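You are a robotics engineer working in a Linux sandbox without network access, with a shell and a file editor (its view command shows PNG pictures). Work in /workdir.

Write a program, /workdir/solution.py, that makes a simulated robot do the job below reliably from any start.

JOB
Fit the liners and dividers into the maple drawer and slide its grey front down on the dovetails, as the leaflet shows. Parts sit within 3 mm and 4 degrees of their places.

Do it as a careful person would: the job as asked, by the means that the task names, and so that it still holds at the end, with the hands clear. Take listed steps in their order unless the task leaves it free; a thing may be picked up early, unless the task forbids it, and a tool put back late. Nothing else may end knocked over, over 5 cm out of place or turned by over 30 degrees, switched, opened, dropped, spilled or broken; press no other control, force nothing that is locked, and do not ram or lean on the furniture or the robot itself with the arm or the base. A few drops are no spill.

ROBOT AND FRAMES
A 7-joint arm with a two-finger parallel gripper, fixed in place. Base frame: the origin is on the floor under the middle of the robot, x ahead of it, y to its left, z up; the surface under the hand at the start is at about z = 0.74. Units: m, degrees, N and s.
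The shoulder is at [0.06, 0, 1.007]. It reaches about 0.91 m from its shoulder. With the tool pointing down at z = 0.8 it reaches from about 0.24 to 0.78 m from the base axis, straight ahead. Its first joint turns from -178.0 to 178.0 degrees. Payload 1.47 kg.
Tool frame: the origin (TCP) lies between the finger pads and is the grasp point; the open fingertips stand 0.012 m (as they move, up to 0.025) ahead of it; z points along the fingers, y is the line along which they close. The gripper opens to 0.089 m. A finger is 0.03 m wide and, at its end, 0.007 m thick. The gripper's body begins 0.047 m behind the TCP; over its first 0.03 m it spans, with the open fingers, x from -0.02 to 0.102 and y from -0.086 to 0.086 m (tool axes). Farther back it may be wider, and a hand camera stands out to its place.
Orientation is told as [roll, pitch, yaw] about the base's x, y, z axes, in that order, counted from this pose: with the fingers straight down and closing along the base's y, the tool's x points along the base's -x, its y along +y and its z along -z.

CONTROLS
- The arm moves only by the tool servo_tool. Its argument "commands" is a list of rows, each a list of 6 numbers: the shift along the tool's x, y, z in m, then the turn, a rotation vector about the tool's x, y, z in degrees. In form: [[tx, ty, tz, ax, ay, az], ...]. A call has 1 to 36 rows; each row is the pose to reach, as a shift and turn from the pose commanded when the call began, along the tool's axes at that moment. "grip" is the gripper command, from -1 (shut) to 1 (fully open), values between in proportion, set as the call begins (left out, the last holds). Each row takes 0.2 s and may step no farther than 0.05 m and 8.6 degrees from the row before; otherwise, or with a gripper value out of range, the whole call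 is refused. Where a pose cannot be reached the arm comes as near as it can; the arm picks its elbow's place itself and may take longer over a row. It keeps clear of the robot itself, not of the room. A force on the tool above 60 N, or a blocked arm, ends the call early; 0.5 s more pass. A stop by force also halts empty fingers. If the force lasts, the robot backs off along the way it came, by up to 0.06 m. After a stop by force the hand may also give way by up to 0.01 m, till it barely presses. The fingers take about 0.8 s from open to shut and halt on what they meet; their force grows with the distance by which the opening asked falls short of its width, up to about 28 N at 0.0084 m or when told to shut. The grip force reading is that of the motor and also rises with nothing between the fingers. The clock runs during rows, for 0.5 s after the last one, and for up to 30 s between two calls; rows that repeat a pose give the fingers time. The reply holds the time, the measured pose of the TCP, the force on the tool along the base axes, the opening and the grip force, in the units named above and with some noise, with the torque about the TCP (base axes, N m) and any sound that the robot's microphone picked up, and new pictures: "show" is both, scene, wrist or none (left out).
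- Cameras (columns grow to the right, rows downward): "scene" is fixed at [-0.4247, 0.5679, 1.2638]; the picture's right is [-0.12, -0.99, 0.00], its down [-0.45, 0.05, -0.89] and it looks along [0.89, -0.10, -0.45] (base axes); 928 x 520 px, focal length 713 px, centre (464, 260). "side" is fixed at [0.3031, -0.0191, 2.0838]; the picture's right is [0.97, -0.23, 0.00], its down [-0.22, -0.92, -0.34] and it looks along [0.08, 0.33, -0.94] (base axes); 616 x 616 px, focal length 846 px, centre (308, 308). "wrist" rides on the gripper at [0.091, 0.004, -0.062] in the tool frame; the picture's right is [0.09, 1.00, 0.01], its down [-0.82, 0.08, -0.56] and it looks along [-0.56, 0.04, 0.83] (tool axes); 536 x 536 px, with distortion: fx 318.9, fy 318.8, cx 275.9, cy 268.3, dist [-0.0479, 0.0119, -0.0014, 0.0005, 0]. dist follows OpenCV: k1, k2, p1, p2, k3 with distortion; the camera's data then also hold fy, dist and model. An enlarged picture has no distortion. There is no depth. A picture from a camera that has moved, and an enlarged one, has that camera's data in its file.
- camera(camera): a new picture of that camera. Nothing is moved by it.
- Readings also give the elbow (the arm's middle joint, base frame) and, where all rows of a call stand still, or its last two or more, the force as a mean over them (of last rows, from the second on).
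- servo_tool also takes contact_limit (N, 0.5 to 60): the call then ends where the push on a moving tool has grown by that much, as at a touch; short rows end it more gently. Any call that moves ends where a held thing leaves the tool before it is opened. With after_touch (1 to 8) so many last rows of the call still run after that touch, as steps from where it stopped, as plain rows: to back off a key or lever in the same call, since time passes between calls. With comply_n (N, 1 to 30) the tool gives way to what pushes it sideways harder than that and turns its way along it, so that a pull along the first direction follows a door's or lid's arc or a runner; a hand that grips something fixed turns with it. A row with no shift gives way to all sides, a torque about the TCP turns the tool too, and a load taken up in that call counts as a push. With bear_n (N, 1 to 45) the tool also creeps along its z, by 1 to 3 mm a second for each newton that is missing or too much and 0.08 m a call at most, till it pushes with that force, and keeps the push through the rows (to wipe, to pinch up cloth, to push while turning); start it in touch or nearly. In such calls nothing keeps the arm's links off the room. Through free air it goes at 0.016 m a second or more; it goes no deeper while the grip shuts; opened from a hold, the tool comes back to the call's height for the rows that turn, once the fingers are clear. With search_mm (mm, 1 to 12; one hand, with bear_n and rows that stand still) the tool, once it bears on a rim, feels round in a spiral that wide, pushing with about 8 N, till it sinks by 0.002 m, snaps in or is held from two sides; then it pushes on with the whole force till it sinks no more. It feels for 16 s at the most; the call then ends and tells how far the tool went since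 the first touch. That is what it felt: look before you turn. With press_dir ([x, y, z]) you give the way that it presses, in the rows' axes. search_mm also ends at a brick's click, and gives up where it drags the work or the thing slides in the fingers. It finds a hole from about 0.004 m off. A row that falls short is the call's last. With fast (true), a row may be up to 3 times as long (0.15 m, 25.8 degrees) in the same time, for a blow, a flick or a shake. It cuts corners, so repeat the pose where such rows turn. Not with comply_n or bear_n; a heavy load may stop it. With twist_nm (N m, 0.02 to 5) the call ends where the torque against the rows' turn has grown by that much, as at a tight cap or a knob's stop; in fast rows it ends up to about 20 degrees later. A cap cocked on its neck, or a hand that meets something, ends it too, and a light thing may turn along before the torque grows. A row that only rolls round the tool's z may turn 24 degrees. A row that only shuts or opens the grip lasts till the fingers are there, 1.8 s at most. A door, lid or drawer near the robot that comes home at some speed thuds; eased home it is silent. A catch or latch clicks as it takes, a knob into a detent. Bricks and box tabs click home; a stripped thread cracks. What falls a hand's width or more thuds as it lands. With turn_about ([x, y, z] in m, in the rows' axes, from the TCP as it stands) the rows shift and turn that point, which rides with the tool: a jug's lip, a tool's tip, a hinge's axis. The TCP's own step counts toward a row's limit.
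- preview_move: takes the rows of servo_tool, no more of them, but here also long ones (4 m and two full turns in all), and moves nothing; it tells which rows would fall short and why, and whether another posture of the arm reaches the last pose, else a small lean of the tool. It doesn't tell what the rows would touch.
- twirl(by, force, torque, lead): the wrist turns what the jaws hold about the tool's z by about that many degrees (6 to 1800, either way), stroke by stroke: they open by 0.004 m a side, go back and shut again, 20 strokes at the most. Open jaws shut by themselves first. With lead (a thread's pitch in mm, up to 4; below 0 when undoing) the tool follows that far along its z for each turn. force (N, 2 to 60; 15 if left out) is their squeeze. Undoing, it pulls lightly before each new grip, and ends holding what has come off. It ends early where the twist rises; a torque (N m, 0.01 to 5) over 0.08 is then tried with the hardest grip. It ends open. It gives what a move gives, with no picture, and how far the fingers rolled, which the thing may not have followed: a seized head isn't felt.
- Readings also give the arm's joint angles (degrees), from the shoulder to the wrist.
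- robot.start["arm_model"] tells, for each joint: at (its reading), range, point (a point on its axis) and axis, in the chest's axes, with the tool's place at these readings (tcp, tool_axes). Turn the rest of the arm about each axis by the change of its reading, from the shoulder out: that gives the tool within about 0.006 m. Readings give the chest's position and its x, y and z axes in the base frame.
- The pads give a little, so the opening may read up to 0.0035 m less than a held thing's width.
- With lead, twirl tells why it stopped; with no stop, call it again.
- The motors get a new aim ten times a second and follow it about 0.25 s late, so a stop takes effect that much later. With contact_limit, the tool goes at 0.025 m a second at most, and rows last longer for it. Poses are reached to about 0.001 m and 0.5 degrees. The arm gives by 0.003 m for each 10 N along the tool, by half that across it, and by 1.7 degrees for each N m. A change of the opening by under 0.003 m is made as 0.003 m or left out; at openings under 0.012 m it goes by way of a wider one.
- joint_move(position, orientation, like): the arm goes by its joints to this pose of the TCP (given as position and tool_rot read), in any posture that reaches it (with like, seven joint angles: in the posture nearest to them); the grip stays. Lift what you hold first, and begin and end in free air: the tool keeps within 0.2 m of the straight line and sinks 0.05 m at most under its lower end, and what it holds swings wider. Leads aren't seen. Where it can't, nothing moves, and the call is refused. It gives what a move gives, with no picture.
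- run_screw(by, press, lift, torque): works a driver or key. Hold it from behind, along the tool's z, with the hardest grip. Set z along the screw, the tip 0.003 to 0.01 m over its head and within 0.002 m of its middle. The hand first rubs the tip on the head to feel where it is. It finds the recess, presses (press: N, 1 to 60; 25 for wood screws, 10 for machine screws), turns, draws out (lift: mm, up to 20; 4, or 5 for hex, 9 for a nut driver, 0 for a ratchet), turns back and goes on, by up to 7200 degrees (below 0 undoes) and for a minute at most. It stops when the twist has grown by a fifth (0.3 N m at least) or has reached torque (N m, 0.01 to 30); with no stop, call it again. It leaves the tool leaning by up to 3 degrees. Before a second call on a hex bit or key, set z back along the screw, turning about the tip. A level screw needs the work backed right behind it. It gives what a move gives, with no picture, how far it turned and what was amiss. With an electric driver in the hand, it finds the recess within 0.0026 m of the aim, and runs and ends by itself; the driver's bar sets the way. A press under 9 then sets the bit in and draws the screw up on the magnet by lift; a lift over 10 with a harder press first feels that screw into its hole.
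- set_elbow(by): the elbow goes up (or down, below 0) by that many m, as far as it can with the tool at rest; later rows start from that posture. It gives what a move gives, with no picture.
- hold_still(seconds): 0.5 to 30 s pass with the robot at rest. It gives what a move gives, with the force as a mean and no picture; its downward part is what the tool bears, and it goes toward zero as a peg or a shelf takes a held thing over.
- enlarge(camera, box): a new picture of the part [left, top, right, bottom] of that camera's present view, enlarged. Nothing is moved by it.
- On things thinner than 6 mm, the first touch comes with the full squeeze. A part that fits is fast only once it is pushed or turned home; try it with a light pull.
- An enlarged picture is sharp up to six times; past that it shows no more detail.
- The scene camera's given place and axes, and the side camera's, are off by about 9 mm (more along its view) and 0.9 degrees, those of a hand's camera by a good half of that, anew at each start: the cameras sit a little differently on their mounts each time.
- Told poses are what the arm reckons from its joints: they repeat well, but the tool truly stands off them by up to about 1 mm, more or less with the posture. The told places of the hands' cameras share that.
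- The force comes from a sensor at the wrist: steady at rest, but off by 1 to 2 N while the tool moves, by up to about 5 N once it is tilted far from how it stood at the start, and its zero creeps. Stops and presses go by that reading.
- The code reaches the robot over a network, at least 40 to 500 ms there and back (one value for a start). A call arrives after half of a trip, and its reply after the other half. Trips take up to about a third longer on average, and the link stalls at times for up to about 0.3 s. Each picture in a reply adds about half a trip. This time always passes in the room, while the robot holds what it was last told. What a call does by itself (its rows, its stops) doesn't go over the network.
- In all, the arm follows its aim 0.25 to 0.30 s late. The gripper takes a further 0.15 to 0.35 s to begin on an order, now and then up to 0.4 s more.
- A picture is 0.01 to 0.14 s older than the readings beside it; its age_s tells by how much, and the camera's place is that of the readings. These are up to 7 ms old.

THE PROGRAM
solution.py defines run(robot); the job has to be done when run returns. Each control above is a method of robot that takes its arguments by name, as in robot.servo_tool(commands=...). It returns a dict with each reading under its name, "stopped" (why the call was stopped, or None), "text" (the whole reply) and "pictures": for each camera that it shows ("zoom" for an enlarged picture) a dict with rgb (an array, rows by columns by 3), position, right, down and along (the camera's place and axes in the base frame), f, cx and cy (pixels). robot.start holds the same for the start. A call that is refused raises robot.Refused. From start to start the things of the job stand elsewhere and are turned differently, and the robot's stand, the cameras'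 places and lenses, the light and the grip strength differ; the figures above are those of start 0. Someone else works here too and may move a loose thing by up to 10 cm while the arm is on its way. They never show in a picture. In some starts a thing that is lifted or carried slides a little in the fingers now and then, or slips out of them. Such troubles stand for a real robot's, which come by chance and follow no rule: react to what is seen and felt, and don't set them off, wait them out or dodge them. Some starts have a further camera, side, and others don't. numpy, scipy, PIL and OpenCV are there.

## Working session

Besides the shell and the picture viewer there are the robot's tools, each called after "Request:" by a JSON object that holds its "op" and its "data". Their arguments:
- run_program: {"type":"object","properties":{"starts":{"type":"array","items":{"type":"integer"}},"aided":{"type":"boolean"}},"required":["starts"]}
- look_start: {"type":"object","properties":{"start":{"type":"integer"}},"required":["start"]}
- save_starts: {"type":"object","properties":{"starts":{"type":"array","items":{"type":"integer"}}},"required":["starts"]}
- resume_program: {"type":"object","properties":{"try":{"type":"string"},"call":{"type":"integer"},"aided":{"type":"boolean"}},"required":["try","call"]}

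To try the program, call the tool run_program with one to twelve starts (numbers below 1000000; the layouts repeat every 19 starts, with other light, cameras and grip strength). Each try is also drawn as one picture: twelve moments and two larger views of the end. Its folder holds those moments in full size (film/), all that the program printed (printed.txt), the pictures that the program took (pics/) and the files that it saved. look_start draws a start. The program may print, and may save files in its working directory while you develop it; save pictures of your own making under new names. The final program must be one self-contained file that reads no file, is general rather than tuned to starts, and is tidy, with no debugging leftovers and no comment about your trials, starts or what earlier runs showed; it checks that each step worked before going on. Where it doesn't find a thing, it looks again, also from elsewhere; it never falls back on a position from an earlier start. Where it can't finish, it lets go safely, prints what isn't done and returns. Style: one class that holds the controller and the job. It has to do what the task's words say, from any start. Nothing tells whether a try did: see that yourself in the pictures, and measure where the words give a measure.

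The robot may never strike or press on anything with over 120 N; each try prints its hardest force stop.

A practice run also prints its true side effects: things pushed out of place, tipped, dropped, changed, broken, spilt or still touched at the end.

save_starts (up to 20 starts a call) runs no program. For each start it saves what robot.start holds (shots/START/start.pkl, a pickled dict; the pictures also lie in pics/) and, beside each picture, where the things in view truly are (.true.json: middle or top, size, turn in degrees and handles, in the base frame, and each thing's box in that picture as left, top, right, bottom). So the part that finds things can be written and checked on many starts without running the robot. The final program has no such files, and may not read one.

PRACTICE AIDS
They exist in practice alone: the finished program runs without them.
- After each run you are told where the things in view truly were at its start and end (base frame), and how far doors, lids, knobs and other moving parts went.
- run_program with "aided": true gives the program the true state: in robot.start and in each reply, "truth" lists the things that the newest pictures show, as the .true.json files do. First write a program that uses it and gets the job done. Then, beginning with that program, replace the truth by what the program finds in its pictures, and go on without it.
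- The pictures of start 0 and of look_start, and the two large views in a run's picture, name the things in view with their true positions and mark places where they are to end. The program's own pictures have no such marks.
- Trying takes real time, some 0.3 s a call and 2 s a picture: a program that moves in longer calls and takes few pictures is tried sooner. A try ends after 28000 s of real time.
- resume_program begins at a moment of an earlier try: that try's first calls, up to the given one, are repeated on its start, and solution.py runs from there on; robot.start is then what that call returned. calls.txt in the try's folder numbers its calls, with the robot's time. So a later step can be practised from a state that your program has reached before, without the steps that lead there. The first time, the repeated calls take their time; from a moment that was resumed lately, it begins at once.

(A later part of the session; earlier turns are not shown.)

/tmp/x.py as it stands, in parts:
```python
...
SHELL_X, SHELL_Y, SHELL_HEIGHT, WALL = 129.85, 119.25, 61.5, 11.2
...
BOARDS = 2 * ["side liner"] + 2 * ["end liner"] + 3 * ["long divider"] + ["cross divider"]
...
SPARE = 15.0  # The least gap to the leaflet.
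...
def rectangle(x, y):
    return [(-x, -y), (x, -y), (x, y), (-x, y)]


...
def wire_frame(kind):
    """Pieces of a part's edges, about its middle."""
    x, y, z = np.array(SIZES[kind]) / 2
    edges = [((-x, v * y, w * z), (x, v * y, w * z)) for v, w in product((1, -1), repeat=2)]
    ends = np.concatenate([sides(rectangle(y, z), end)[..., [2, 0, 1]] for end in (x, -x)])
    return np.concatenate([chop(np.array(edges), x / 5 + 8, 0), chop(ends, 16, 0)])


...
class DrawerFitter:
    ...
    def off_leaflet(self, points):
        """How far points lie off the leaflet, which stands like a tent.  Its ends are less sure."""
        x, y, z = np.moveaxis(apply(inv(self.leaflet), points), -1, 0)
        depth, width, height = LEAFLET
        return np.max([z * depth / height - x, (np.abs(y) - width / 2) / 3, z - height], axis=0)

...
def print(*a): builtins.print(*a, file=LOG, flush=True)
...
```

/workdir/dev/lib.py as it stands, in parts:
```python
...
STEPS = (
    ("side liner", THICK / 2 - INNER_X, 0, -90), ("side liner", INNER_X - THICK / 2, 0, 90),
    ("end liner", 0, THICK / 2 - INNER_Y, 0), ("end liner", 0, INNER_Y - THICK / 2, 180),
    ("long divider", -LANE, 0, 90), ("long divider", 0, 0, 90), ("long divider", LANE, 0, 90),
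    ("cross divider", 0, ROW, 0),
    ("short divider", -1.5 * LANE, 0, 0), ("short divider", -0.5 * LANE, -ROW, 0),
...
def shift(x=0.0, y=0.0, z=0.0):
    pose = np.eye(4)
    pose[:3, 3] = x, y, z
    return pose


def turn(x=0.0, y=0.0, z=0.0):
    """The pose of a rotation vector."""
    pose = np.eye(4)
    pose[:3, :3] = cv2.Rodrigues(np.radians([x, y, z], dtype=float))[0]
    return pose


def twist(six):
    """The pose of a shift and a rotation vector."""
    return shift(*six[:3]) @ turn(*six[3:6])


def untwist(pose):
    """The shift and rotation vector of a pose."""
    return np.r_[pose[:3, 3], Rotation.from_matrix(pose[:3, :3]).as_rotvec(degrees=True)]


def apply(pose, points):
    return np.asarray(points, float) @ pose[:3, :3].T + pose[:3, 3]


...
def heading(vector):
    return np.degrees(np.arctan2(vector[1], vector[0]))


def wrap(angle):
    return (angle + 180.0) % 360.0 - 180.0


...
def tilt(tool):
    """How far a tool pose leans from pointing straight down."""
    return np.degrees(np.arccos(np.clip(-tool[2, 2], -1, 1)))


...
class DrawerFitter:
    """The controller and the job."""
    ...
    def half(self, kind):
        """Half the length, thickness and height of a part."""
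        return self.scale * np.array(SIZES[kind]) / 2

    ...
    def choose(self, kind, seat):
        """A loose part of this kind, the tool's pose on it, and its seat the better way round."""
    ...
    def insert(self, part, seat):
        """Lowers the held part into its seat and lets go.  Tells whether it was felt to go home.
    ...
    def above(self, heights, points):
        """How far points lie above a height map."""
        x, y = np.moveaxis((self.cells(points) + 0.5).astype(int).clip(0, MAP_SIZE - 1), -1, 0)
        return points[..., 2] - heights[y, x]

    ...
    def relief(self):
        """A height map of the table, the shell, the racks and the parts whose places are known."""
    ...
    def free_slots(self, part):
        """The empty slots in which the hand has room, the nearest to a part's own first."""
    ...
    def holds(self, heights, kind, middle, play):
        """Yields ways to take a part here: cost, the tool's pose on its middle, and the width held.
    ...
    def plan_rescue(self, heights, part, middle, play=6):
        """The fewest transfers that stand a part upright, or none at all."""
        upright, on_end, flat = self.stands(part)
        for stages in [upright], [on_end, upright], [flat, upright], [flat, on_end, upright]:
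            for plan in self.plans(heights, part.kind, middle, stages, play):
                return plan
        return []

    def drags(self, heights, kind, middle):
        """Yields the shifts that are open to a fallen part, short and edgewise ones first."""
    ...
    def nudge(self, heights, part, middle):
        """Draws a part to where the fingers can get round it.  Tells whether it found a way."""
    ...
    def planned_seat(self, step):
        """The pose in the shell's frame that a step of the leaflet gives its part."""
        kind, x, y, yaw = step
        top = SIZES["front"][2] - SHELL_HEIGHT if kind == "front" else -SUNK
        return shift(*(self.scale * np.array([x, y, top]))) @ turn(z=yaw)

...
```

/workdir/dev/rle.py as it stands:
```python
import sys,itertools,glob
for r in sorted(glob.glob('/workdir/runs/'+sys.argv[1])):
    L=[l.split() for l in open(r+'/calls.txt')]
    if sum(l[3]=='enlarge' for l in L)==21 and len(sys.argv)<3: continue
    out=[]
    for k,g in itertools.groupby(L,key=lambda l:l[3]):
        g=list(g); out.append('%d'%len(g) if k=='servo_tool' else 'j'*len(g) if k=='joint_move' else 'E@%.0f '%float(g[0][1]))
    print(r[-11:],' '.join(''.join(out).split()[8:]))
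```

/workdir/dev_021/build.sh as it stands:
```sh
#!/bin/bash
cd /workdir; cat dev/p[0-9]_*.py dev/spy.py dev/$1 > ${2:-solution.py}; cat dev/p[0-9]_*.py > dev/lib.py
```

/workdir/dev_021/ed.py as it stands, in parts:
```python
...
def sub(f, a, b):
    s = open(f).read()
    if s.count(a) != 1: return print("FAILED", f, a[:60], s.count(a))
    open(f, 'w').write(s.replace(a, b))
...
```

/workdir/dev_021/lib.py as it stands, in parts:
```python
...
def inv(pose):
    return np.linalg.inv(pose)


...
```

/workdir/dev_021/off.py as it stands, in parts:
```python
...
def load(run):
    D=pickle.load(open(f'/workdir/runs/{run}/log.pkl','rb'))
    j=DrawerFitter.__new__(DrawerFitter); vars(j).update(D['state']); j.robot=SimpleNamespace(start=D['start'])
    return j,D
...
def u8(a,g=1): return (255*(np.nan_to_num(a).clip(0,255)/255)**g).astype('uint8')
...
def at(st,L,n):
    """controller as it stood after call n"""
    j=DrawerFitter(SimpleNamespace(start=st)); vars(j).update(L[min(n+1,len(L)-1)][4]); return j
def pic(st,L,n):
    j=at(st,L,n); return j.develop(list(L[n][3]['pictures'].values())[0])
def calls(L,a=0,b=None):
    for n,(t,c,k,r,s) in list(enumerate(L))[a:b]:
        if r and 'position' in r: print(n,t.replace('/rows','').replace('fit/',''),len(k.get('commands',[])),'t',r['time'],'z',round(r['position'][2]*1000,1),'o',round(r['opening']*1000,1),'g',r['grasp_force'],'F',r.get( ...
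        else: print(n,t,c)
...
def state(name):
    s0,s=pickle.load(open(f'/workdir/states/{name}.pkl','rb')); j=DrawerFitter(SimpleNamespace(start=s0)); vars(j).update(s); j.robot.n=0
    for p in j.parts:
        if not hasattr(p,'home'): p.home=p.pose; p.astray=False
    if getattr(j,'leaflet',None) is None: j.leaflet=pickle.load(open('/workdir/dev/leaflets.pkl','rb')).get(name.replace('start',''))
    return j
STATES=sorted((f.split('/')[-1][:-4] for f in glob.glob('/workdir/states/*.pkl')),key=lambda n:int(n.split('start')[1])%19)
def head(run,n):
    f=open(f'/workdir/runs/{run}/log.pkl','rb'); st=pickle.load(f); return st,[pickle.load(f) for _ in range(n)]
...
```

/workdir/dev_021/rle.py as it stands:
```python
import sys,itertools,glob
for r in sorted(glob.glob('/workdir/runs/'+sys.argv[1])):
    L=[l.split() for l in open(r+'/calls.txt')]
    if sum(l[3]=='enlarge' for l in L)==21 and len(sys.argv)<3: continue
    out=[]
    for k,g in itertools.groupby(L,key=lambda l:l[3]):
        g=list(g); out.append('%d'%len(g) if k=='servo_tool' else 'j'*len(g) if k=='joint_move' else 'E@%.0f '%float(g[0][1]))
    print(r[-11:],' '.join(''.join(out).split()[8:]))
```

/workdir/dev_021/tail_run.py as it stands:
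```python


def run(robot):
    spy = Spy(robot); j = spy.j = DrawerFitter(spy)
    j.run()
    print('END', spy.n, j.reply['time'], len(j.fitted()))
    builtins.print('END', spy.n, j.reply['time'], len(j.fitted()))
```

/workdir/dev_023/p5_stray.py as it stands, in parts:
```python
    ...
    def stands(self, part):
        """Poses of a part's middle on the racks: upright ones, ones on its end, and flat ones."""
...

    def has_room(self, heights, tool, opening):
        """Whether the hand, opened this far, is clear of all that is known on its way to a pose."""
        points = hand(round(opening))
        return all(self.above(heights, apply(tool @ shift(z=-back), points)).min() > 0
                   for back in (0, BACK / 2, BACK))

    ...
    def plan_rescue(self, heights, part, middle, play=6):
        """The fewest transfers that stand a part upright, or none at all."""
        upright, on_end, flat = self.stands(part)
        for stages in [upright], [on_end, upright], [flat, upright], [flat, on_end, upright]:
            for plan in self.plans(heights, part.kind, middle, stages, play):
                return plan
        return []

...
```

Request:
{"op": "run_program", "data": {"starts": [82,87], "aided": true}}

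```text
start 82: the program ran to its end; ended at 1128 s after 522 calls; force stops 0; side effects: none; picture: runs/024_start82/film.png
truly, at the start (base frame, m): open drawer shell middle [0.412, -0.026, 0.771], turned 174.0 degrees; grey drawer front middle [0.504, 0.334, 0.796], turned 169.0 degrees; side liner middle [0.469, 0.161, 0.77], turned -11.0 degrees; end liner middle [0.492, 0.275, 0.77], turned -11.0 degrees; side liner middle [0.484, 0.237, 0.77], turned 169.0 degrees; end liner middle [0.374, -0.311, 0.77], turned -11.0 degrees; long divider middle [0.397, -0.197, 0.77], turned -11.0 degrees; long divider middle [0.389, -0.235, 0.77], turned -11.0 degrees; long divider middle [0.382, -0.273, 0.77], turned -11.0 degrees; cross divider middle [0.477, 0.199, 0.77], turned 169.0 degrees; short divider middle [0.244, -0.334, 0.77], turned -11.0 degrees; short divider middle [0.324, -0.35, 0.77], turned -11.0 degrees; short divider middle [0.405, -0.367, 0.77], turned -11.0 degrees; short divider middle [0.497, -0.385, 0.77], turned -13.0 degrees; black lead plug middle [0.325, -0.417, 0.745], turned -79.0 degrees; black lead plug middle [0.337, -0.507, 0.745], turned -101.0 degrees
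truly, at the end (base frame, m): open drawer shell middle [0.412, -0.027, 0.771], turned 174.0 degrees; grey drawer front middle [0.427, 0.112, 0.79], turned 174.0 degrees; side liner middle [0.526, -0.043, 0.773], turned 84.0 degrees; end liner middle [0.402, -0.134, 0.773], turned -6.0 degrees; side liner middle [0.298, -0.019, 0.773], turned -96.0 degrees; end liner middle [0.423, 0.072, 0.773], turned 174.0 degrees; long divider middle [0.356, -0.026, 0.773], turned -96.0 degrees; long divider middle [0.469, -0.037, 0.773], turned -96.0 degrees; long divider middle [0.413, -0.032, 0.773], turned -96.0 degrees; cross divider middle [0.407, -0.082, 0.773], turned 174.0 degrees; short divider middle [0.333, 0.028, 0.773], turned -7.0 degrees; short divider middle [0.384, -0.029, 0.773], turned -6.0 degrees; short divider middle [0.446, 0.015, 0.773], turned -6.0 degrees; short divider middle [0.498, -0.041, 0.773], turned -6.0 degrees; drawer leaflet middle [0.679, -0.031, 0.872], turned -102.0 degrees
END 522 1127.5 13

start 87: the program ran to its end; ended at 1311 s after 526 calls; force stops 0; side effects: none; picture: runs/024_start87/film.png
truly, at the start (base frame, m): open drawer shell middle [0.348, 0.308, 0.76], turned -46.0 degrees; grey drawer front middle [0.179, 0.591, 0.784], turned -143.0 degrees; side liner middle [0.281, 0.458, 0.759], turned 37.0 degrees; end liner middle [0.259, 0.487, 0.759], turned -143.0 degrees; side liner middle [0.531, 0.132, 0.759], turned -143.0 degrees; end liner middle [0.508, 0.162, 0.759], turned -143.0 degrees; long divider middle [0.236, 0.517, 0.759], turned 37.0 degrees; long divider middle [0.575, 0.074, 0.759], turned 37.0 degrees; long divider middle [0.553, 0.103, 0.759], turned 37.0 degrees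; cross divider middle [0.214, 0.546, 0.759], turned -143.0 degrees; short divider middle [0.515, -0.03, 0.759], turned 37.0 degrees; short divider middle [0.573, 0.013, 0.759], turned 37.0 degrees; short divider middle [0.635, 0.061, 0.759], turned 37.0 degrees; short divider middle [0.698, 0.109, 0.759], turned 37.0 degrees; drawer leaflet middle [0.583, 0.457, 0.863], turned -52.0 degrees
truly, at the end (base frame, m): open drawer shell middle [0.346, 0.307, 0.76], turned -46.0 degrees; grey drawer front middle [0.179, 0.591, 0.784], turned -143.0 degrees; side liner middle [0.314, 0.489, 0.753], turned 36.0 degrees; end liner middle [0.257, 0.49, 0.759], turned -143.0 degrees; side liner middle [0.273, 0.388, 0.763], turned -136.0 degrees; end liner middle [0.508, 0.162, 0.759], turned -143.0 degrees; long divider middle [0.236, 0.517, 0.759], turned 37.0 degrees; long divider middle [0.575, 0.074, 0.759], turned 37.0 degrees; long divider middle [0.553, 0.103, 0.759], turned 37.0 degrees; cross divider middle [0.214, 0.546, 0.759], turned -143.0 degrees; short divider middle [0.515, -0.03, 0.759], turned 37.0 degrees; short divider middle [0.573, 0.013, 0.759], turned 37.0 degrees; short divider middle [0.635, 0.061, 0.759], turned 37.0 degrees; short divider middle [0.698, 0.109, 0.759], turned 37.0 degrees; black lead middle [0.66, -0.119, 0.733]; black lead plug middle [0.708, -0.025, 0.736], turned -61.0 degrees
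END 526 1309.6 1
```

```bash
cd /workdir && cat /tmp/g.sh; for r in 024_start82 024_start87; do echo "--- $r"; grep -v "^     z\|^    [a-z]\|^  part\|dovetails\|handle\|^ end 0\|^ shut\|^ align\|^inspect\|^  try" runs/$r/log.txt | sed -n '7,$p' | cut -c1-140 | head -48; done
```

```text
grep -v REFUSED /workdir/runs/$1/log.txt | grep -E "DROP|SETBACK|Stopped|examine|approach|nudge|clasp" | python3 -c "
import sys,re
out=[]
for l in sys.stdin:
    l=re.sub(r'-?\d+\.\d*(?=[^\[]*\])',lambda m:str(round(float(m.group()))),l); l=re.sub(r'\s+',' ',l).replace('[ ','[').replace(' ]',']').strip()
    if l.startswith('examine'):
        m=re.match(r'examine (\S+) \[(\S+ \S+ \S+).*call (\d+)',l); l='ex %s(%s)#%s'%m.groups() if float(m.group(1))>0.55 else '.'
    if l.startswith('SETBACK'): l='SB '+l[8:30]+'#'+l.split()[-1]
    if l.startswith('approach'): l=re.sub(r'\[.*\] call ','#',l)
    out.append(l)
print('; '.join(out)[:${2:-700}])"
--- 024_start82
== side liner [0. 0. 0.] from [ -7.25 199.86  -0.09  -0.04] t 68.0
== side liner [0. 0. 0.] from [ -7.29 277.28  -0.2  179.98] t 164.6
 press 0.4702643274050615 [-0.45 -0.78  8.83  0.01  0.03  0.  ]
== end liner [ 0.02 -0.01 -0.11] from [  -5.75 -282.45    0.47    0.02] t 273.8
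 press 0.27026432740512973 [-2.48  0.85  8.8  -0.01  0.06 -0.01]
== end liner [-0.09 -0.13 -0.1 ] from [ -7.29 316.05  -0.17   0.01] t 387.9
== long divider [ 0.15 -0.08  0.  ] from [  -5.81 -205.08    0.12    0.08] t 462.2
== long divider [ 0.26 -0.12  0.  ] from [  -5.76 -243.85    0.34    0.02] t 519.4
 press 0.27026432740512973 [-1.18 -0.74  8.79 -0.02  0.08  0.01]
== long divider [ 0.27 -0.02  0.09] from [  -5.72 -166.42    0.01    0.11] t 611.1
== cross divider [-0.05 -0.5   0.03] from [ -7.15 238.55  -0.22  -0.03] t 673.4
 SETBACK it slipped out of the fingers [ 21.22 238.31 116.83] 692.2 call 324
Starting over with a cross divider: it slipped out of the fingers.
 locate [ 1.63 -0.14  0.   -0.08] 0.69 0.99
== cross divider [-0.07 -0.42  0.  ] from [ -5.52 238.41  -0.22  -0.12] t 706.3
 square -1.0624750040323079 [-1.5  -0.1   5.5   0.08  0.14  0.01]
== short divider [-0.23 -0.5  -0.02] from [ 129.02 -330.37    0.91   -1.99] t 795.0
== short divider [ 0.16 -0.8   0.67] from [  35.8  -330.85    0.55    0.06] t 853.9
 press 0.170264327405107 [-1.67  0.64  8.69  0.03  0.05  0.  ]
== short divider [ 0.08 -0.94 -0.61] from [ -46.31 -330.9     0.39   -0.02] t 946.8
== short divider [ 0.36 -0.61 -0.39] from [-128.58 -330.75    0.54   -0.12] t 1003.8
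== front [0. 0. 0.] from [  -7.4   362.09   53.22 -179.97] t 1062.9
END 522 1127.5 13
--- 024_start87
== side liner [0. 0. 0.] from [   7.22 -250.8    -0.42  179.75] t 83.3
 SETBACK it would not go in [-36.73  91.41  28.96] 214.1 call 100
Starting over with a side liner: it would not go in.
 set down [ 0.26  0.02 26.5 ]
 locate [ 0.24 -1.16  0.   -0.01] 0.73 0.99
room 41.24806008854658
== side liner [0. 0. 0.] from [   6.99 -249.64   -0.42  179.74] t 251.9
== side liner [0. 0. 0.] from [  9.86 158.7   -0.23  -0.24] t 334.2
 SETBACK it slipped out of the fingers [ 10.5  159.06 147.06] 357.8 call 161
Starting over with a side liner: it slipped out of the fingers.
 locate [-2.53  0.42  0.   -0.57] 0.67 1.0
== side liner [0. 0. 0.] from [  7.33 159.13  -0.23  -0.81] t 374.3
 SETBACK it slipped out of the fingers [  7.99 158.6  147.96] 399.0 call 180
Starting over with a side liner: it slipped out of the fingers.
 locate [11.13  2.47  0.   -0.63] 0.1 0.27
 guess (8, 159) 0.69 [ 54.35 163.69 -29.16 -89.98  -3.32  -6.87]
 examine 0.75 [ 54.32 163.44 -29.11  96.33  -6.61   4.  ] call 215
 guess (90, 90) 0.69 [  53.72  164.17  -29.91    9.73  126.45 -122.39]
 examine 0.76 [ 54.09 163.65 -29.21 -85.54  -3.92  -6.47] call 242
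 guess (90, 90) 0.47 [  12.83  206.32  -22.51    0.55 -179.69   -7.73]
 examine 0.77 [ 54.42 163.91 -29.52 -90.58  -3.74  -6.83] call 254
 guess (-90, 90) 0.57 [ 54.29 164.07 -29.5  -94.01  -3.79  -6.87]
 examine 0.74 [ 54.04 163.43 -28.89 -84.34  -4.08  -6.31] call 278
 guess (-90, 90) 0.53 [117.18  33.56 -42.95  76.4  -77.62 -63.27]
 examine 0.54 [  54.17  164.12  -30.49   10.34  125.85 -122.6 ] call 291
 guess (90, 270) 0.72 [  54.55  163.36  -30.42    8.84  124.87 -125.35]
 examine 0.78 [ 54.2  163.65 -29.46 -85.23  -3.95  -6.47] call 318
 guess (90, 270) 0.48 [ 11.06 199.84 -23.53   0.92 178.27 -21.54]
 examine 0.75 [ 54.28 164.14 -29.35 -89.39  -3.92  -6.55] call 330
 guess (-90, 270) 0.63 [ 55.01 163.28 -30.65 -90.09  -5.22  -6.99]
 examine 0.73 [  54.28  163.69  -29.29    8.6   129.13 -119.9 ] call 354
 guess (-90, 270) 0.48 [  33.71  242.52  -34.43   -0.48 -111.09 -139.86]
 examine 0.78 [ 54.19 163.94 -29.36 -90.48  -3.82  -6.95] call 367
 guess (-90, -90) 0.47 [ 132.45 -124.03  -31.47  -26.49  -26.23   87.76]
 examine 0.43 [  -3.73 -219.13  -36.7    85.17    1.03   -0.81] call 403
 guess (90, -270) 0.53 [  -3.15 -109.7   -20.27 -143.91   -8.65    1.98]
 examine 0.49 [  32.24 -218.53  -38.5     1.16  126.28 -126.86] call 453
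 guess (90, -270) 0.5 [  56.54 -365.01  -23.99    1.13  139.06 -112.9 ]
 examine 0.49 [ -29.91 -361.12  -27.68 -138.78    0.35   -0.96] call 465
 guess (-90, -270) 0.49 [ -46.01 -364.23  -25.48    1.94 -111.26  138.92]
 examine 0.54 [   1.69 -355.03  -23.3    20.58   -0.08   -0.2 ] call 489
 guess (-90, -450) 0.46 [ -46.04 -400.35   -4.99   -0.01  171.31   47.73]
 examine 0.5 [ -36.07 -368.24  -38.54  -92.44    3.84   -0.66] call 526
Traceback (most recent call last):
  File "solution.py", line 1827, in run
  File "solution.py", line 1800, in assemble
```

View /workdir/runs/024_start87/film.png

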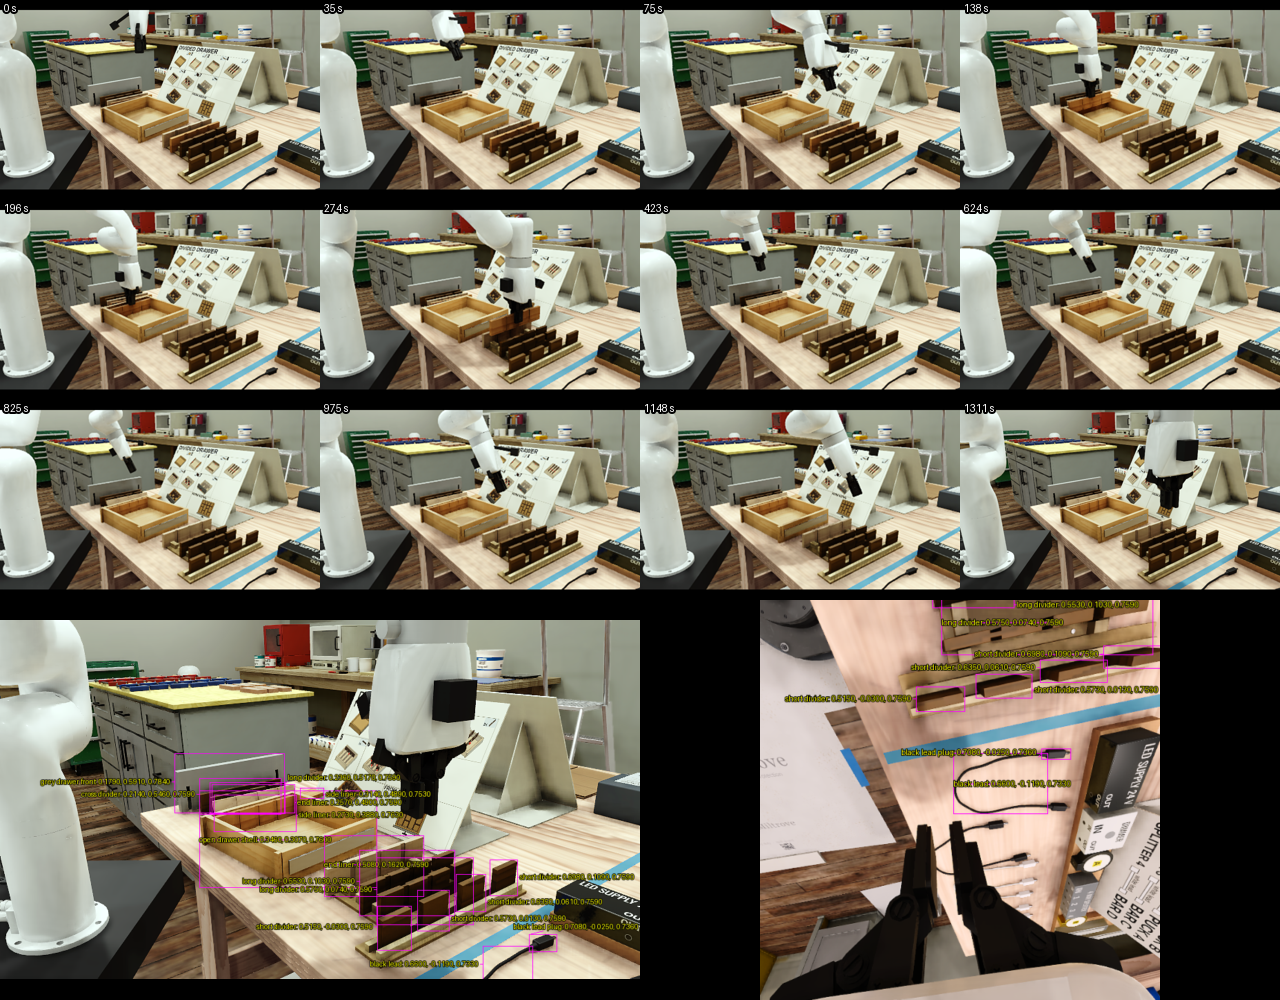

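```bash
cd /workdir && cat dev/t_why.py; cat > /tmp/t1.py <<'EOF'
import sys,re; sys.path.insert(0,'/workdir/dev')
from off import *
st,L=head('024_start87',220)
j=at(st,L,215); j.robot.n=0
ims=[u8(pic(st,L,n).image,0.7) for n in (204,205,211)]
cv2.imwrite('/tmp/v.png',np.hstack([cv2.resize(i,(450,450)) for i in ims])[...,::-1])
s=L[216][4]; st=dict(st); st['pictures']={'wrist':st['pictures']['wrist']}
pickle.dump((st,s),open('/tmp/s87.pkl','wb'))
calls(L,40,101)
EOF
python3 /tmp/t1.py | cut -c1-150 | sed 's/run\/run\/assemble\/install\///' | awk 'NR<22 || NR%4==0'; grep -n "try" runs/024_start87/log.txt | head -12
```

```text
import sys,os; sys.path.insert(0,'/workdir/dev')
from off import *
from collections import Counter
for f in sys.argv[1:]:
    j,p,D=fall(f); M=np.load(f'/tmp/pose_{f}.npy')
    H=cv2.dilate(j.relief(), np.ones((3, 3))) + 0.5
    def reach(tool): return [round(j.posture(pose)[1]) for pose in (tool, j.lifted(tool @ shift(z=-BACK), HIGH))]
    hs=j.holds(H,p.kind,M); print(f,len(j.free_slots(p)),'r',np.linalg.norm(M[:2,3]).round())
    for c,h,w in hs[::4]:
        C=Counter()
        for end in (False,True):
            for g in j.stands(p,end):
                t=g@h
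                if tilt(t)<80: C[int(end),'room' if not j.has_room(H,shift(z=-4)@t,w+8) else 'reach' if max(reach(t))>=12 else 'leaf' if j.near_leaflet(t) else 'OK']+=1
        print('  c%.0f w%.0f'%(c,w),h[:3,3].round(),'tilt',round(tilt(M@h)),'camz',round((M@h)[2,0],1),reach(M@h),j.posture(M@h)[0][3:].round(),dict(C))
40 run/run/survey/views/go_to_see/swing 0 t 81.9 z 951.5 o 3.5 g 0.0 F [0.1, -0.5, 0.1]  
41 run/run/survey/views/snap 2 t 83.3 z 951.7 o 3.5 g 0.0 F [-0.03, -0.35, 0.22]  
42 run/run/survey/views/zoom enlarge
43 pick/sight/travel/swing 0 t 104.7 z 928.7 o 3.5 g 0.0 F [0.1, -0.5, 0.4]  
44 pick/sight/travel/move 5 t 106.7 z 836.9 o 16.8 g 0.0 F [0.0, -0.6, 0.1]  
45 pick/sight/snap 2 t 108.0 z 837.3 o 16.8 g 0.0 F [0.01, -0.46, 0.26]  
46 pick/move 4 t 109.9 z 823.5 o 16.8 g 0.0 F [0.2, -0.4, 0.2]  
47 pick/poise/feel 3 t 111.4 z 823.4 o 16.8 g 0.1 F [0.1, -0.25, 0.16]  
48 pick/lower/move 15 t 115.4 z 778.1 o 16.8 g 0.0 F [0.3, -0.3, 0.2]  
49 pick/clasp 4 t 117.5 z 777.9 o 9.3 g 23.7 F [-0.09, -0.25, 0.54]  
50 pick/move 16 t 121.6 z 832.8 o 8.7 g 24.4 F [0.1, -0.3, -0.2]  
51 insert/bring/travel/rise/move 5 t 123.5 z 928.6 o 8.7 g 24.1 F [-0.2, -0.3, -0.4]  
52 insert/bring/travel/swing 0 t 126.2 z 928.4 o 8.7 g 23.3 F [-0.1, -0.4, -0.3]  
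53 insert/bring/travel/move 4 t 128.6 z 860.0 o 8.7 g 23.9 F [-0.1, -0.3, -0.1]  
54 insert/bring/align/snap 2 t 129.9 z 859.9 o 8.7 g 23.8 F [0.03, -0.49, -0.11]  
55 insert/poise/feel 3 t 131.6 z 857.5 o 8.7 g 23.6 F [-0.28, -0.62, -0.23]  
56 insert/lower/move 30 t 138.5 z 839.8 o 8.7 g 24.1 F [0.1, -0.4, -0.3]  
57 insert/lower/move 25 t 144.4 z 824.7 o 8.7 g 24.2 F [0.4, -0.3, -0.1]  
58 insert/lower/move 30 t 148.0 z 807.8 o 8.7 g 24.1 F [-0.1, -0.5, 0.6] stopped in row 14: the force on the tool changed by 
59 insert/lower/feel 3 t 149.5 z 807.8 o 8.7 g 24.3 F [-0.11, -0.41, 0.53]  
60 insert/lower/feel 3 t 151.0 z 807.8 o 8.7 g 24.4 F [-0.11, -0.4, 0.46]  
63 insert/lower/move 23 t 156.0 z 807.7 o 8.7 g 24.2 F [-0.4, -0.5, 1.0] stopped in row 4: the force on the tool changed by a
67 insert 4 t 162.2 z 809.7 o 8.7 g 23.5 F [0.0, -0.5, -0.5]  
71 insert/lower/feel 3 t 168.4 z 807.9 o 8.7 g 24.1 F [0.02, -0.6, 2.41]  
75 insert/lower/feel 3 t 174.9 z 807.9 o 8.7 g 23.7 F [0.02, -0.88, 2.47]  
79 insert/lower/feel 3 t 181.5 z 807.9 o 8.4 g 24.3 F [0.09, -0.44, 2.17]  
83 insert/lower/feel 3 t 187.9 z 807.7 o 8.4 g 23.9 F [0.14, -0.54, 2.49]  
87 insert/lower/feel 3 t 194.4 z 807.9 o 8.4 g 23.5 F [0.22, -0.28, 0.28]  
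91 insert 4 t 201.0 z 810.3 o 8.4 g 23.7 F [-0.2, -0.7, -0.6]  
95 insert 4 t 207.4 z 810.3 o 8.4 g 24.1 F [0.2, -0.4, -0.6]  
99 insert 4 t 214.1 z 810.6 o 8.4 g 24.1 F [0.5, -0.1, -0.6]  
35:  try -0.80 0.02 -0.20 up 25.9 True 8.7
40:  try -0.66 0.16 -0.20 up 25.9 True 8.7
45:  try -0.16 -0.19 -0.20 up 26.0 True 8.7
49:  try 0.84 -0.17 -0.20 up 26.0 True 8.7
53:  try -0.14 -1.17 -0.20 up 26.0 True 8.4
57:  try 0.38 1.10 -0.20 up 25.8 True 8.4
62:  try 0.76 -0.52 -0.20 up 25.9 True 8.4
64:  try 0.68 0.25 -0.20 up 25.9 True 8.4
68:  try -1.31 1.49 -0.20 up 26.2 True 8.4
72:  try -1.57 -0.77 -0.20 up 25.9 True 8.4
93:  try -0.11 0.40 0.02 up -0.4 True 9.299999999999999
```

View /tmp/v.png

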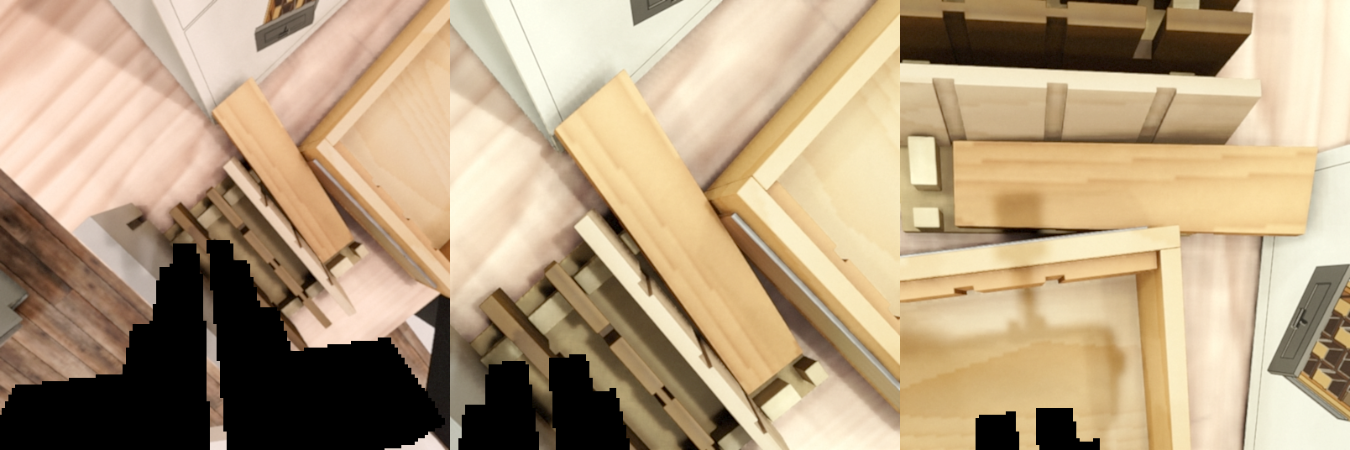

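```bash
cd /workdir && cat > /tmp/t1.py <<'EOF'
import sys,re; sys.path.insert(0,'/workdir/dev')
from off import *
st,s=pickle.load(open('/tmp/s87.pkl','rb')); j=DrawerFitter(SimpleNamespace(start=st)); vars(j).update(s); j.robot.n=0
p=[p for p in j.parts if p.astray][0]
M=j.bench@twist(np.array([54.32,163.44,-29.11,96.33,-6.61,4.]))
H=cv2.dilate(j.relief(), np.ones((3, 3))) + 0.5
print(untwist(inv(j.bench)@j.leaflet), len(j.free_slots(p)))
for play in (6,-2):
    for c,h,w in j.holds(H,p.kind,M,play): print(play,round(c),h[:3,3].round(),round(w),round(tilt(M@h)),(inv(j.bench)@M@h)[:3,2])
print(list(j.drags(H,p.kind,M)))
EOF
python3 /tmp/t1.py | head -30; cat dev/t_plan2.py; python3 dev/rle.py '023_start87' | cut -c1-1500
```

```text
[154.   -30.   -52.11   0.     0.    -0.  ] 2
6 17 [90. 15. -0.] 46 9 [ 0.12  0.11 -0.99]
6 24 [103.  15.  -0.] 46 9 [ 0.12  0.11 -0.99]
6 17 [90. 15. -0.] 46 9 [ 0.12  0.11 -0.99]
6 24 [103.  15.  -0.] 46 9 [ 0.12  0.11 -0.99]
6 14 [88.  7. -0.] 46 24 [-0.39  0.11 -0.91]
6 18 [101.  10.  -0.] 46 24 [-0.39  0.11 -0.91]
6 28 [114.  12.  -0.] 46 24 [-0.39  0.11 -0.91]
6 13 [83. 12. -0.] 46 11 [-0.14  0.12 -0.98]
6 17 [96. 14. -0.] 46 11 [-0.14  0.12 -0.98]
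6 25 [109.  14.  -0.] 46 11 [-0.14  0.12 -0.98]
-2 17 [90. 15. -0.] 46 9 [ 0.12  0.11 -0.99]
-2 24 [103.  15.  -0.] 46 9 [ 0.12  0.11 -0.99]
-2 17 [90. 15. -0.] 46 9 [ 0.12  0.11 -0.99]
-2 24 [103.  15.  -0.] 46 9 [ 0.12  0.11 -0.99]
-2 14 [88.  7. -0.] 46 24 [-0.39  0.11 -0.91]
-2 18 [101.  10.  -0.] 46 24 [-0.39  0.11 -0.91]
-2 28 [114.  12.  -0.] 46 24 [-0.39  0.11 -0.91]
-2 13 [83. 12. -0.] 46 11 [-0.14  0.12 -0.98]
-2 17 [96. 14. -0.] 46 11 [-0.14  0.12 -0.98]
-2 25 [109.  14.  -0.] 46 11 [-0.14  0.12 -0.98]
[]
import sys,os,re; sys.path.insert(0,'/workdir/dev')
from t_cache import *
import lib
C=['013_24_0','014_22_2','014_25_0','014_28_1','014_35_2','014_36_1']+[h for h in HUNTS if re.match('019.*near|016_4_0570',h)]
for f in [c for c in C if re.search(sys.argv[1],c)][int(sys.argv[2])::2]:
    j,p,D,S,c=case(f); W=[]; lib.print=lambda *a: W.append(a[1])
    if not os.path.exists(f'/tmp/pose_{f}.npy'):
        G=j.spot(S,p.kind); np.save(f'/tmp/pose_{f}.npy',j.right_way_up(S,p.kind,G[0][1])); W.append('score %.2f'%G[0][0])
    M=np.load(f'/tmp/pose_{f}.npy'); t0=time.time()
    H=cv2.dilate(j.relief(), np.ones((3, 3))) + 0.5
    def stop(*a,**k): raise StopIteration
    j.travel=stop; res=[len(j.plan_rescue(H,p,M)),len(j.plan_rescue(H,p,M,-2))]; t1=time.time()
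    try: j.nudge(H,p,M)
    except StopIteration: pass
    print(f,p.kind[:5],apply(inv(j.bench),M[:3,3]).round(),'err %.0f'%np.linalg.norm(M[:3,3]-c),res,'drags',len(list(j.drags(H,p.kind,M))),*W,'%.0fs %.0fs'%(t1-t0,time.time()-t1),flush=True)
023_start87 j9j1E@133 j1E@138 j1E@141 1j8j12j5j13j1E@260 j8j16j5j1E@346 j8j12j5j1E@429 j8j11j5j18j1E@548 j8j11j1E@612 j8j12j1E@679 j8j11j1E@742 j11j27j1E@842 j8jj11j1E@907 j8jj1E@936 j1E@940 j1E@944 2j1E@953 j1E@959 j1E@967 j1E@970 j1E@986 j1E@993 j1E@996 j1E@1000 1j7j11j7j2j1E@1097 j1E@1101 j1E@1105 1j1E@1111 j1E@1117 j1E@1124 j1E@1128 j1E@1140 j1E@1144 j1E@1150 j1E@1157 1j7j17j1E@1233 j1E@1239 j1E@1242 1j8j11j1E@1304 j8jj1E@1334 j1E@1338 j1E@1342 1j1E@1348 j1E@1354 j1E@1361 j1E@1365 j1E@1377 j1E@1383 j1E@1387 j1E@1391 1j8j1E@1427 j1E@1433 j1E@1437 1j1E@1444 j1E@1448 j1E@1456 j1E@1459 j1E@1471 j1E@1475 jj1E@1481 j1E@1485 1j1E@1494 j1E@1499 j1E@1503 j1E@1507 j1E@1517 j1E@1522 j1E@1530 j1E@1533 j1E@1546 j1E@1551 j1E@1556 j1E@1560 1j7j12j7j2j1E@1666 j1E@1671 j1E@1675 1j1E@1682 j1E@1687 j1E@1695 j1E@1698 j1E@1711 j1E@1715 j1E@1719 j1E@1723 1j7j11j1E@1796 j1E@1800 j1E@1804 j8j11j1E@1864 j8j11j1E@1927 j8j13j1E@1994 j18
```

```bash
cd /workdir && cat dev/t_plan.py; ls /tmp/pose_* | wc -l; ls falls | wc -l; ls hunts | wc -l; cat dev/t_cache.py; cat dev/slips.py
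```

```text
import sys,os; sys.path.insert(0,'/workdir/dev')
from off import *
import lib
for f in FALLS[int(sys.argv[2])::2]:
    j,p,D=fall(f); t=D['truth']; c=np.array(t['centre'])*1000; W=[]
    lib.print=lambda *a: W.append(a[1])
    S=D['near'][1::2]
    if sys.argv[1]=='new' or not os.path.exists(f'/tmp/pose_{f}.npy'):
        G=j.spot(S,p.kind); np.save(f'/tmp/pose_{f}.npy',j.right_way_up(S,p.kind,G[0][1]))
    M=np.load(f'/tmp/pose_{f}.npy'); t0=time.time()
    H=cv2.dilate(j.relief(), np.ones((3, 3))) + 0.5
    plan=j.plan_rescue(H,p,M); out=[]; m=M
    for goal,hold,w in plan or []: out.append('w%.0f x%.0f %.0f>%.0f'%(w,hold[0,3],tilt(m@hold),tilt(goal@hold))); m=goal
    print(f,p.kind[:5],'tilt',t['tilt'],round(180-tilt(M)),*W,'holds',len(j.holds(H,p.kind,M)),out,'%.1fs'%(time.time()-t0),flush=True)
40
27
38
import sys,re; sys.path.insert(0,'/workdir/dev')
from off import *
from multiprocessing import Pool
def case(f):
    if f in FALLS: j,p,D=fall(f); S=D['near'][1::2]
    else: j,p,D,S=hunt(f)
    t=D['truth'] or dict(centre=[0,0,0],tilt=-1); c=np.array(t['centre'])*1000
    return j,p,D,S,c
def one(f):
    j,p,D,S,c=case(f)
    G=j.spot(S,p.kind)
    return f,[(g[0],g[1],np.linalg.norm(g[1][:3,3]-c)) for g in G]
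if __name__=='__main__':
    R=Pool(2).map(one,FALLS+[h for h in HUNTS if 'near' in h],1)
    pickle.dump(dict(R),open('/workdir/cands.pkl','wb'))
import sys; sys.path.insert(0,'/workdir/dev')
from off import *
for r in sorted(glob.glob('/workdir/runs/'+sys.argv[1]+'*')):
    try: st,L=load2(r.split('/')[-1])
    except Exception as e: continue
    if not L or len(L[0])!=5: continue
    picks=0; hold=False; out=[]; T=0
    for n,(t,c,k,rep,s) in enumerate(L):
        if not rep or 'position' not in rep: continue
        h=rep['grasp_force']>12 and rep['opening']>0.006
        p=np.array(rep['position'])*1000
        if h and not hold: picks+=1; t0=rep['time']; p0=p; path=0; last=p
        if hold: path+=np.linalg.norm(p-last); last=p
        if hold and not h: T+=rep['time']-t0
        if 'left the tool' in (rep['stopped'] or '') or (hold and rep['opening']<0.002):
            out.append('pick %d call %d %s dt %.1f path %.0f dz %.0f'%(picks,n,t.replace('/rows','').replace('fit/',''),rep['time']-t0,path,p[2]-p0[2]))
        hold=h
    print(r.split('/')[-1],'picks',picks,'held %.0f s'%T,out)
```

```bash
cd /workdir && for r in runs/01[5-7]_* runs/02[024]_*; do n=$(grep -c "slipped\|left the tool" $r/log.txt 2>/dev/null); [ "${n:-0}" -gt 0 ] && echo -n "${r#runs/}:$n "; done | sed 's/_start/_/g'; echo; grep -h "SETBACK" runs/02[024]_*/log.txt | cut -c1-90
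```

```text
015_25:1 015_30:1 016_12:1 016_13:1 016_16:1 016_3:4 016_4:1 017_13:1 017_32:1 017_34:1 020_40:1 020_41:2 020_47:1 020_48:1 020_49:1 022_65:1 024_82:2 024_87:4 
 SETBACK it slipped out of the fingers [ 65.17 103.04 149.67] 193.4 call 87
 SETBACK it slipped out of the fingers [ 19.8  239.03  45.47] 112.0 call 51
 SETBACK it slipped out of the fingers [  16.12 -319.44  147.57] 296.5 call 132
 SETBACK it would not go in [  8.26 -51.29  50.49] 810.9 call 356
 SETBACK it slipped out of the fingers [  33.88 -271.13   42.65] 688.7 call 323
 SETBACK it slipped out of the fingers [  44.18 -104.33  153.09] 631.1 call 281
 SETBACK it slipped out of the fingers [  49.67 -167.69  164.9 ] 825.0 call 354
 SETBACK it slipped out of the fingers [-144.67 -362.33  147.38] 917.9 call 430
 SETBACK it slipped out of the fingers [ 21.22 238.31 116.83] 692.2 call 324
 SETBACK it would not go in [-36.73  91.41  28.96] 214.1 call 100
 SETBACK it slipped out of the fingers [ 10.5  159.06 147.06] 357.8 call 161
 SETBACK it slipped out of the fingers [  7.99 158.6  147.96] 399.0 call 180
```

```bash
cd /workdir && python3 -c "import mujoco" 2>&1 | tail -1; cat > dev/synth.py <<'EOF'
"""Made-up resting poses of dropped parts, for testing the rescue planner offline."""
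import sys,os,copy; sys.path.insert(0,'/workdir/dev')
from off import *
import lib
lib.print=lambda *a: None
seen={}
for f in STATES: seen[int(f.split('start')[1])%19]=f
def settle(j,H,kind,pose,rng):
    h=j.half(kind); g=[np.linspace(-v,v,int(2*v/2.5)+2) for v in h]
    P=np.array([p for p in product(g[0],(-h[1],h[1]),g[2])]+[p for p in product(g[0],(0,),(-h[2],h[2]))]+[p for p in product((-h[0],h[0]),(0,),g[2])])
    def rest(p):
        q=apply(p,P); a=j.above(H,q)
        x,y,z=apply(inv(j.leaflet),q).T; a=np.where(np.abs(y)<210,np.minimum(a,z-x*265/134),a)
        k=a.argmin(); return shift(z=-a[k])@p,P[k]
    pose,c=rest(pose)
    for it in range(1500):
        s=rng.choice([0.3,1,3]); w=rng.normal(size=3)*s*np.array([2,50/h[0],50/h[0]])*(rng.random(3)<0.7); d=rng.normal(size=2)*s*0.5*(rng.random()<0.4)
        n,c2=rest(shift(*d)@pose@shift(*c)@turn(*w)@shift(*-c))
        if n[2,3]+0.25*norm(d)+0.02*abs(untwist(n@inv(pose))[5])<pose[2,3]: pose,c=n,c2
    return pose
def make(seed):
    rng=np.random.default_rng(seed)
    while True:
        j=state(seen[rng.choice(sorted(seen))])
        if j.leaflet is not None: break
    j.held=None; j.size=None; j.headroom=0
    for p in j.parts: p.seat=None; p.pose=p.home; p.astray=False
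    k=rng.integers(12)
    for step in STEPS[:k+1]:
        p,hold,pl=j.choose(step[0],j.planned_seat(step)); p.seat=p.planned=pl
    p.seat=None; p.astray=True; short=p.kind=='short divider'
    a=p.home[:3,3]; b=(j.shell@pl)[:3,3]; u=0 if rng.random()<0.6 else rng.random()
    yaw=heading(p.home[:3,0]); yaw+=u*wrap(heading((j.shell@pl)[:3,0])-yaw)+rng.normal()*(40 if short else 6)
    xy=a+(b-a)*u+np.r_[rng.normal(size=2)*(30 if short else 18),0]
    pose=shift(*xy)@turn(z=yaw)@turn(x=rng.uniform(-110,110))
    M=settle(j,j.relief(),p.kind,pose,rng)
    return j,p,M,k
def synth(seed):
    f=f'/workdir/synth/{seed}.pkl'
    if not os.path.exists(f):
        j,p,M,k=make(seed); s={a:b for a,b in vars(j).items() if a not in ('robot','reply','lens')}
        pickle.dump((s,p,M,k),open(f,'wb'))
    s,p,M,k=pickle.load(open(f,'rb')); j=DrawerFitter.__new__(DrawerFitter); vars(j).update(s); j.robot=SimpleNamespace(n=0)
    return j,p,M,k
def solve(j,p,M):
    H=cv2.dilate(j.relief(), np.ones((3, 3))) + 0.5
    def stop(*a,**k): raise StopIteration
    j.travel=stop
    n=len(j.plan_rescue(H,p,M))
    if n: return str(n)
    n=len(j.plan_rescue(H,p,M,-2))
    if n: return '%dt'%n
    try: j.nudge(H,p,M)
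    except StopIteration: return 'N'
    return 'FAIL'
if __name__=='__main__':
    os.makedirs('/workdir/synth',exist_ok=True)
    for seed in list(eval(sys.argv[1]))[int(sys.argv[2])::2]:
        j,p,M,k=synth(seed); t0=time.time(); r=solve(j,p,M)
        print('%03d'%seed,r,k,p.kind[:5],apply(inv(j.bench),M[:3,3]).round(),'flat%.0f'%np.degrees(np.arccos(abs(M[2,1]))),'r%.0f'%norm(M[:2,3]),'%.0fs'%(time.time()-t0),flush=True)
EOF
time bash /tmp/ts.sh 'range(120)' synth.py > /tmp/syn0; awk '{print $4,$2}' /tmp/syn0 | sort | uniq -c | tr '\n' ';'; grep FAIL /tmp/syn0; tail -3 /tmp/syn0
```

```text
Still running in the background as job /tmp/bash_jobs.1000/3afbbc355e84 (pid 12881).
```

```bash
cat /tmp/bash_jobs.1000/3afbbc355e84/stdout
```

```text
      1 cross 1;      8 cross 2;      1 cross N;      3 end 1;     10 end 2;      5 end N;      2 long 1;     18 long 2;      2 long 2t;      1 long 3t;      2 long FAIL;      4 long N;     30 short 1;     17 short 2;      1 short 2t;      1 short N;      2 side 1;      6 side 2;      3 side FAIL;      3 side N;022 FAIL 4 long  [ -21. -157.  -26.] flat0 r538 12s
029 FAIL 0 side  [ -19. -260.  -25.] flat0 r552 37s
032 FAIL 1 side  [  15. -161.  -26.] flat0 r467 77s
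035 FAIL 4 long  [  12. -225.  -17.] flat50 r587 13s
053 FAIL 0 side  [ -42. -144.   11.] flat3 r517 216s
117 2 10 short [  33. -382.  -33.] flat39 r530 3s
118 2 11 short [-49. 239. -44.] flat0 r559 3s
119 2 11 short [ 15. -44. -20.] flat52 r560 2s
```

```bash
cd /workdir/dev && cat > /tmp/e1.py <<'EOF'
from ed import *
sub('p5_stray.py','''    def has_room(self''','''    def bridges(self, kind):
        """Poses of a board's middle at which it lies flat across a corner of the shell."""
        corners = self.scale * np.array(rectangle(SHELL_X - 32, SHELL_Y - 32))
        poses = [self.shell @ shift(x, y, self.half(kind)[1]) @ turn(z=way + 45 * np.sign(x * y))
                 @ turn(x=tip) for (x, y), way, tip in product(corners, (90, -90), (90, -90))]
        return [pose for pose in poses if kind in BOARDS
                and self.off_leaflet(apply(pose, wire_frame(kind) * self.scale)).min() > SPARE]

    def has_room(self''')
sub('p5_stray.py','''        upright, on_end, flat = self.stands(part)
''','''        upright, on_end, flat = self.stands(part)
        flat += self.bridges(part.kind)
''')
EOF
PYTHONPATH=. python3 /tmp/e1.py; cd /workdir; cat > /tmp/t1.py <<'EOF'
import sys,re; sys.path.insert(0,'/workdir/dev')
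from synth import *
st,s=pickle.load(open('/tmp/s87.pkl','rb')); j=DrawerFitter(SimpleNamespace(start=st)); vars(j).update(s); j.robot.n=0
p=[p for p in j.parts if p.astray][0]
M=j.bench@twist(np.array([54.32,163.44,-29.11,96.33,-6.61,4.]))
pickle.dump(({a:b for a,b in vars(j).items() if a not in ('robot','reply','lens')},p,M,1),open('/workdir/synth/900.pkl','wb'))
EOF
dev/build.sh tail_run.py /tmp/x.py; python3 /tmp/t1.py; timeout 570 bash /tmp/ts.sh '[22,29,32,35,900]' synth.py
cat > dev/v_synth.py <<'EOF'
import sys; sys.path.insert(0,'/workdir/dev')
from synth import *
ims=[]
for seed in eval(sys.argv[1]):
    j,p,M,k=synth(seed); H=j.relief(); F=j.bench@shift(*apply(inv(j.bench),M[:3,3])[:2])
    y,x=np.meshgrid(np.arange(160,-160,-1.0),np.arange(200,-200,-1.0)); P=apply(F,np.dstack([x,y,0*x]))
    h=P[...,2]-j.above(H,P)-H.min(); im=np.repeat(np.uint8((40+h*2).clip(0,255))[...,None],3,2)
    for a,b in apply(inv(F)@M,wire_frame(p.kind)*j.scale):
        z=int(np.clip((a[2]+54)*3,0,255)); cv2.line(im,(int(160-a[1]),int(200-a[0])),(int(160-b[1]),int(200-b[0])),(255-z,0,z),1)
    cv2.putText(im,str(seed),(5,20),0,0.6,(0,255,255),1); ims.append(im)
while len(ims)%4 and len(ims)>5: ims.append(0*ims[0])
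cv2.imwrite('/tmp/v.png',np.hstack(ims) if len(ims)<6 else np.vstack([np.hstack(ims[i:i+4]) for i in range(0,len(ims),4)]))
EOF
python3 dev/v_synth.py '[22,29,32,35,53]'
```

```text
022 FAIL 4 long  [ -21. -157.  -26.] flat0 r538 13s
029 FAIL 0 side  [ -19. -260.  -25.] flat0 r552 395s
032 FAIL 1 side  [  15. -161.  -26.] flat0 r467 417s
035 FAIL 4 long  [  12. -225.  -17.] flat50 r587 13s
900 FAIL 1 side  [ 54. 163. -29.] flat9 r581 7s
```

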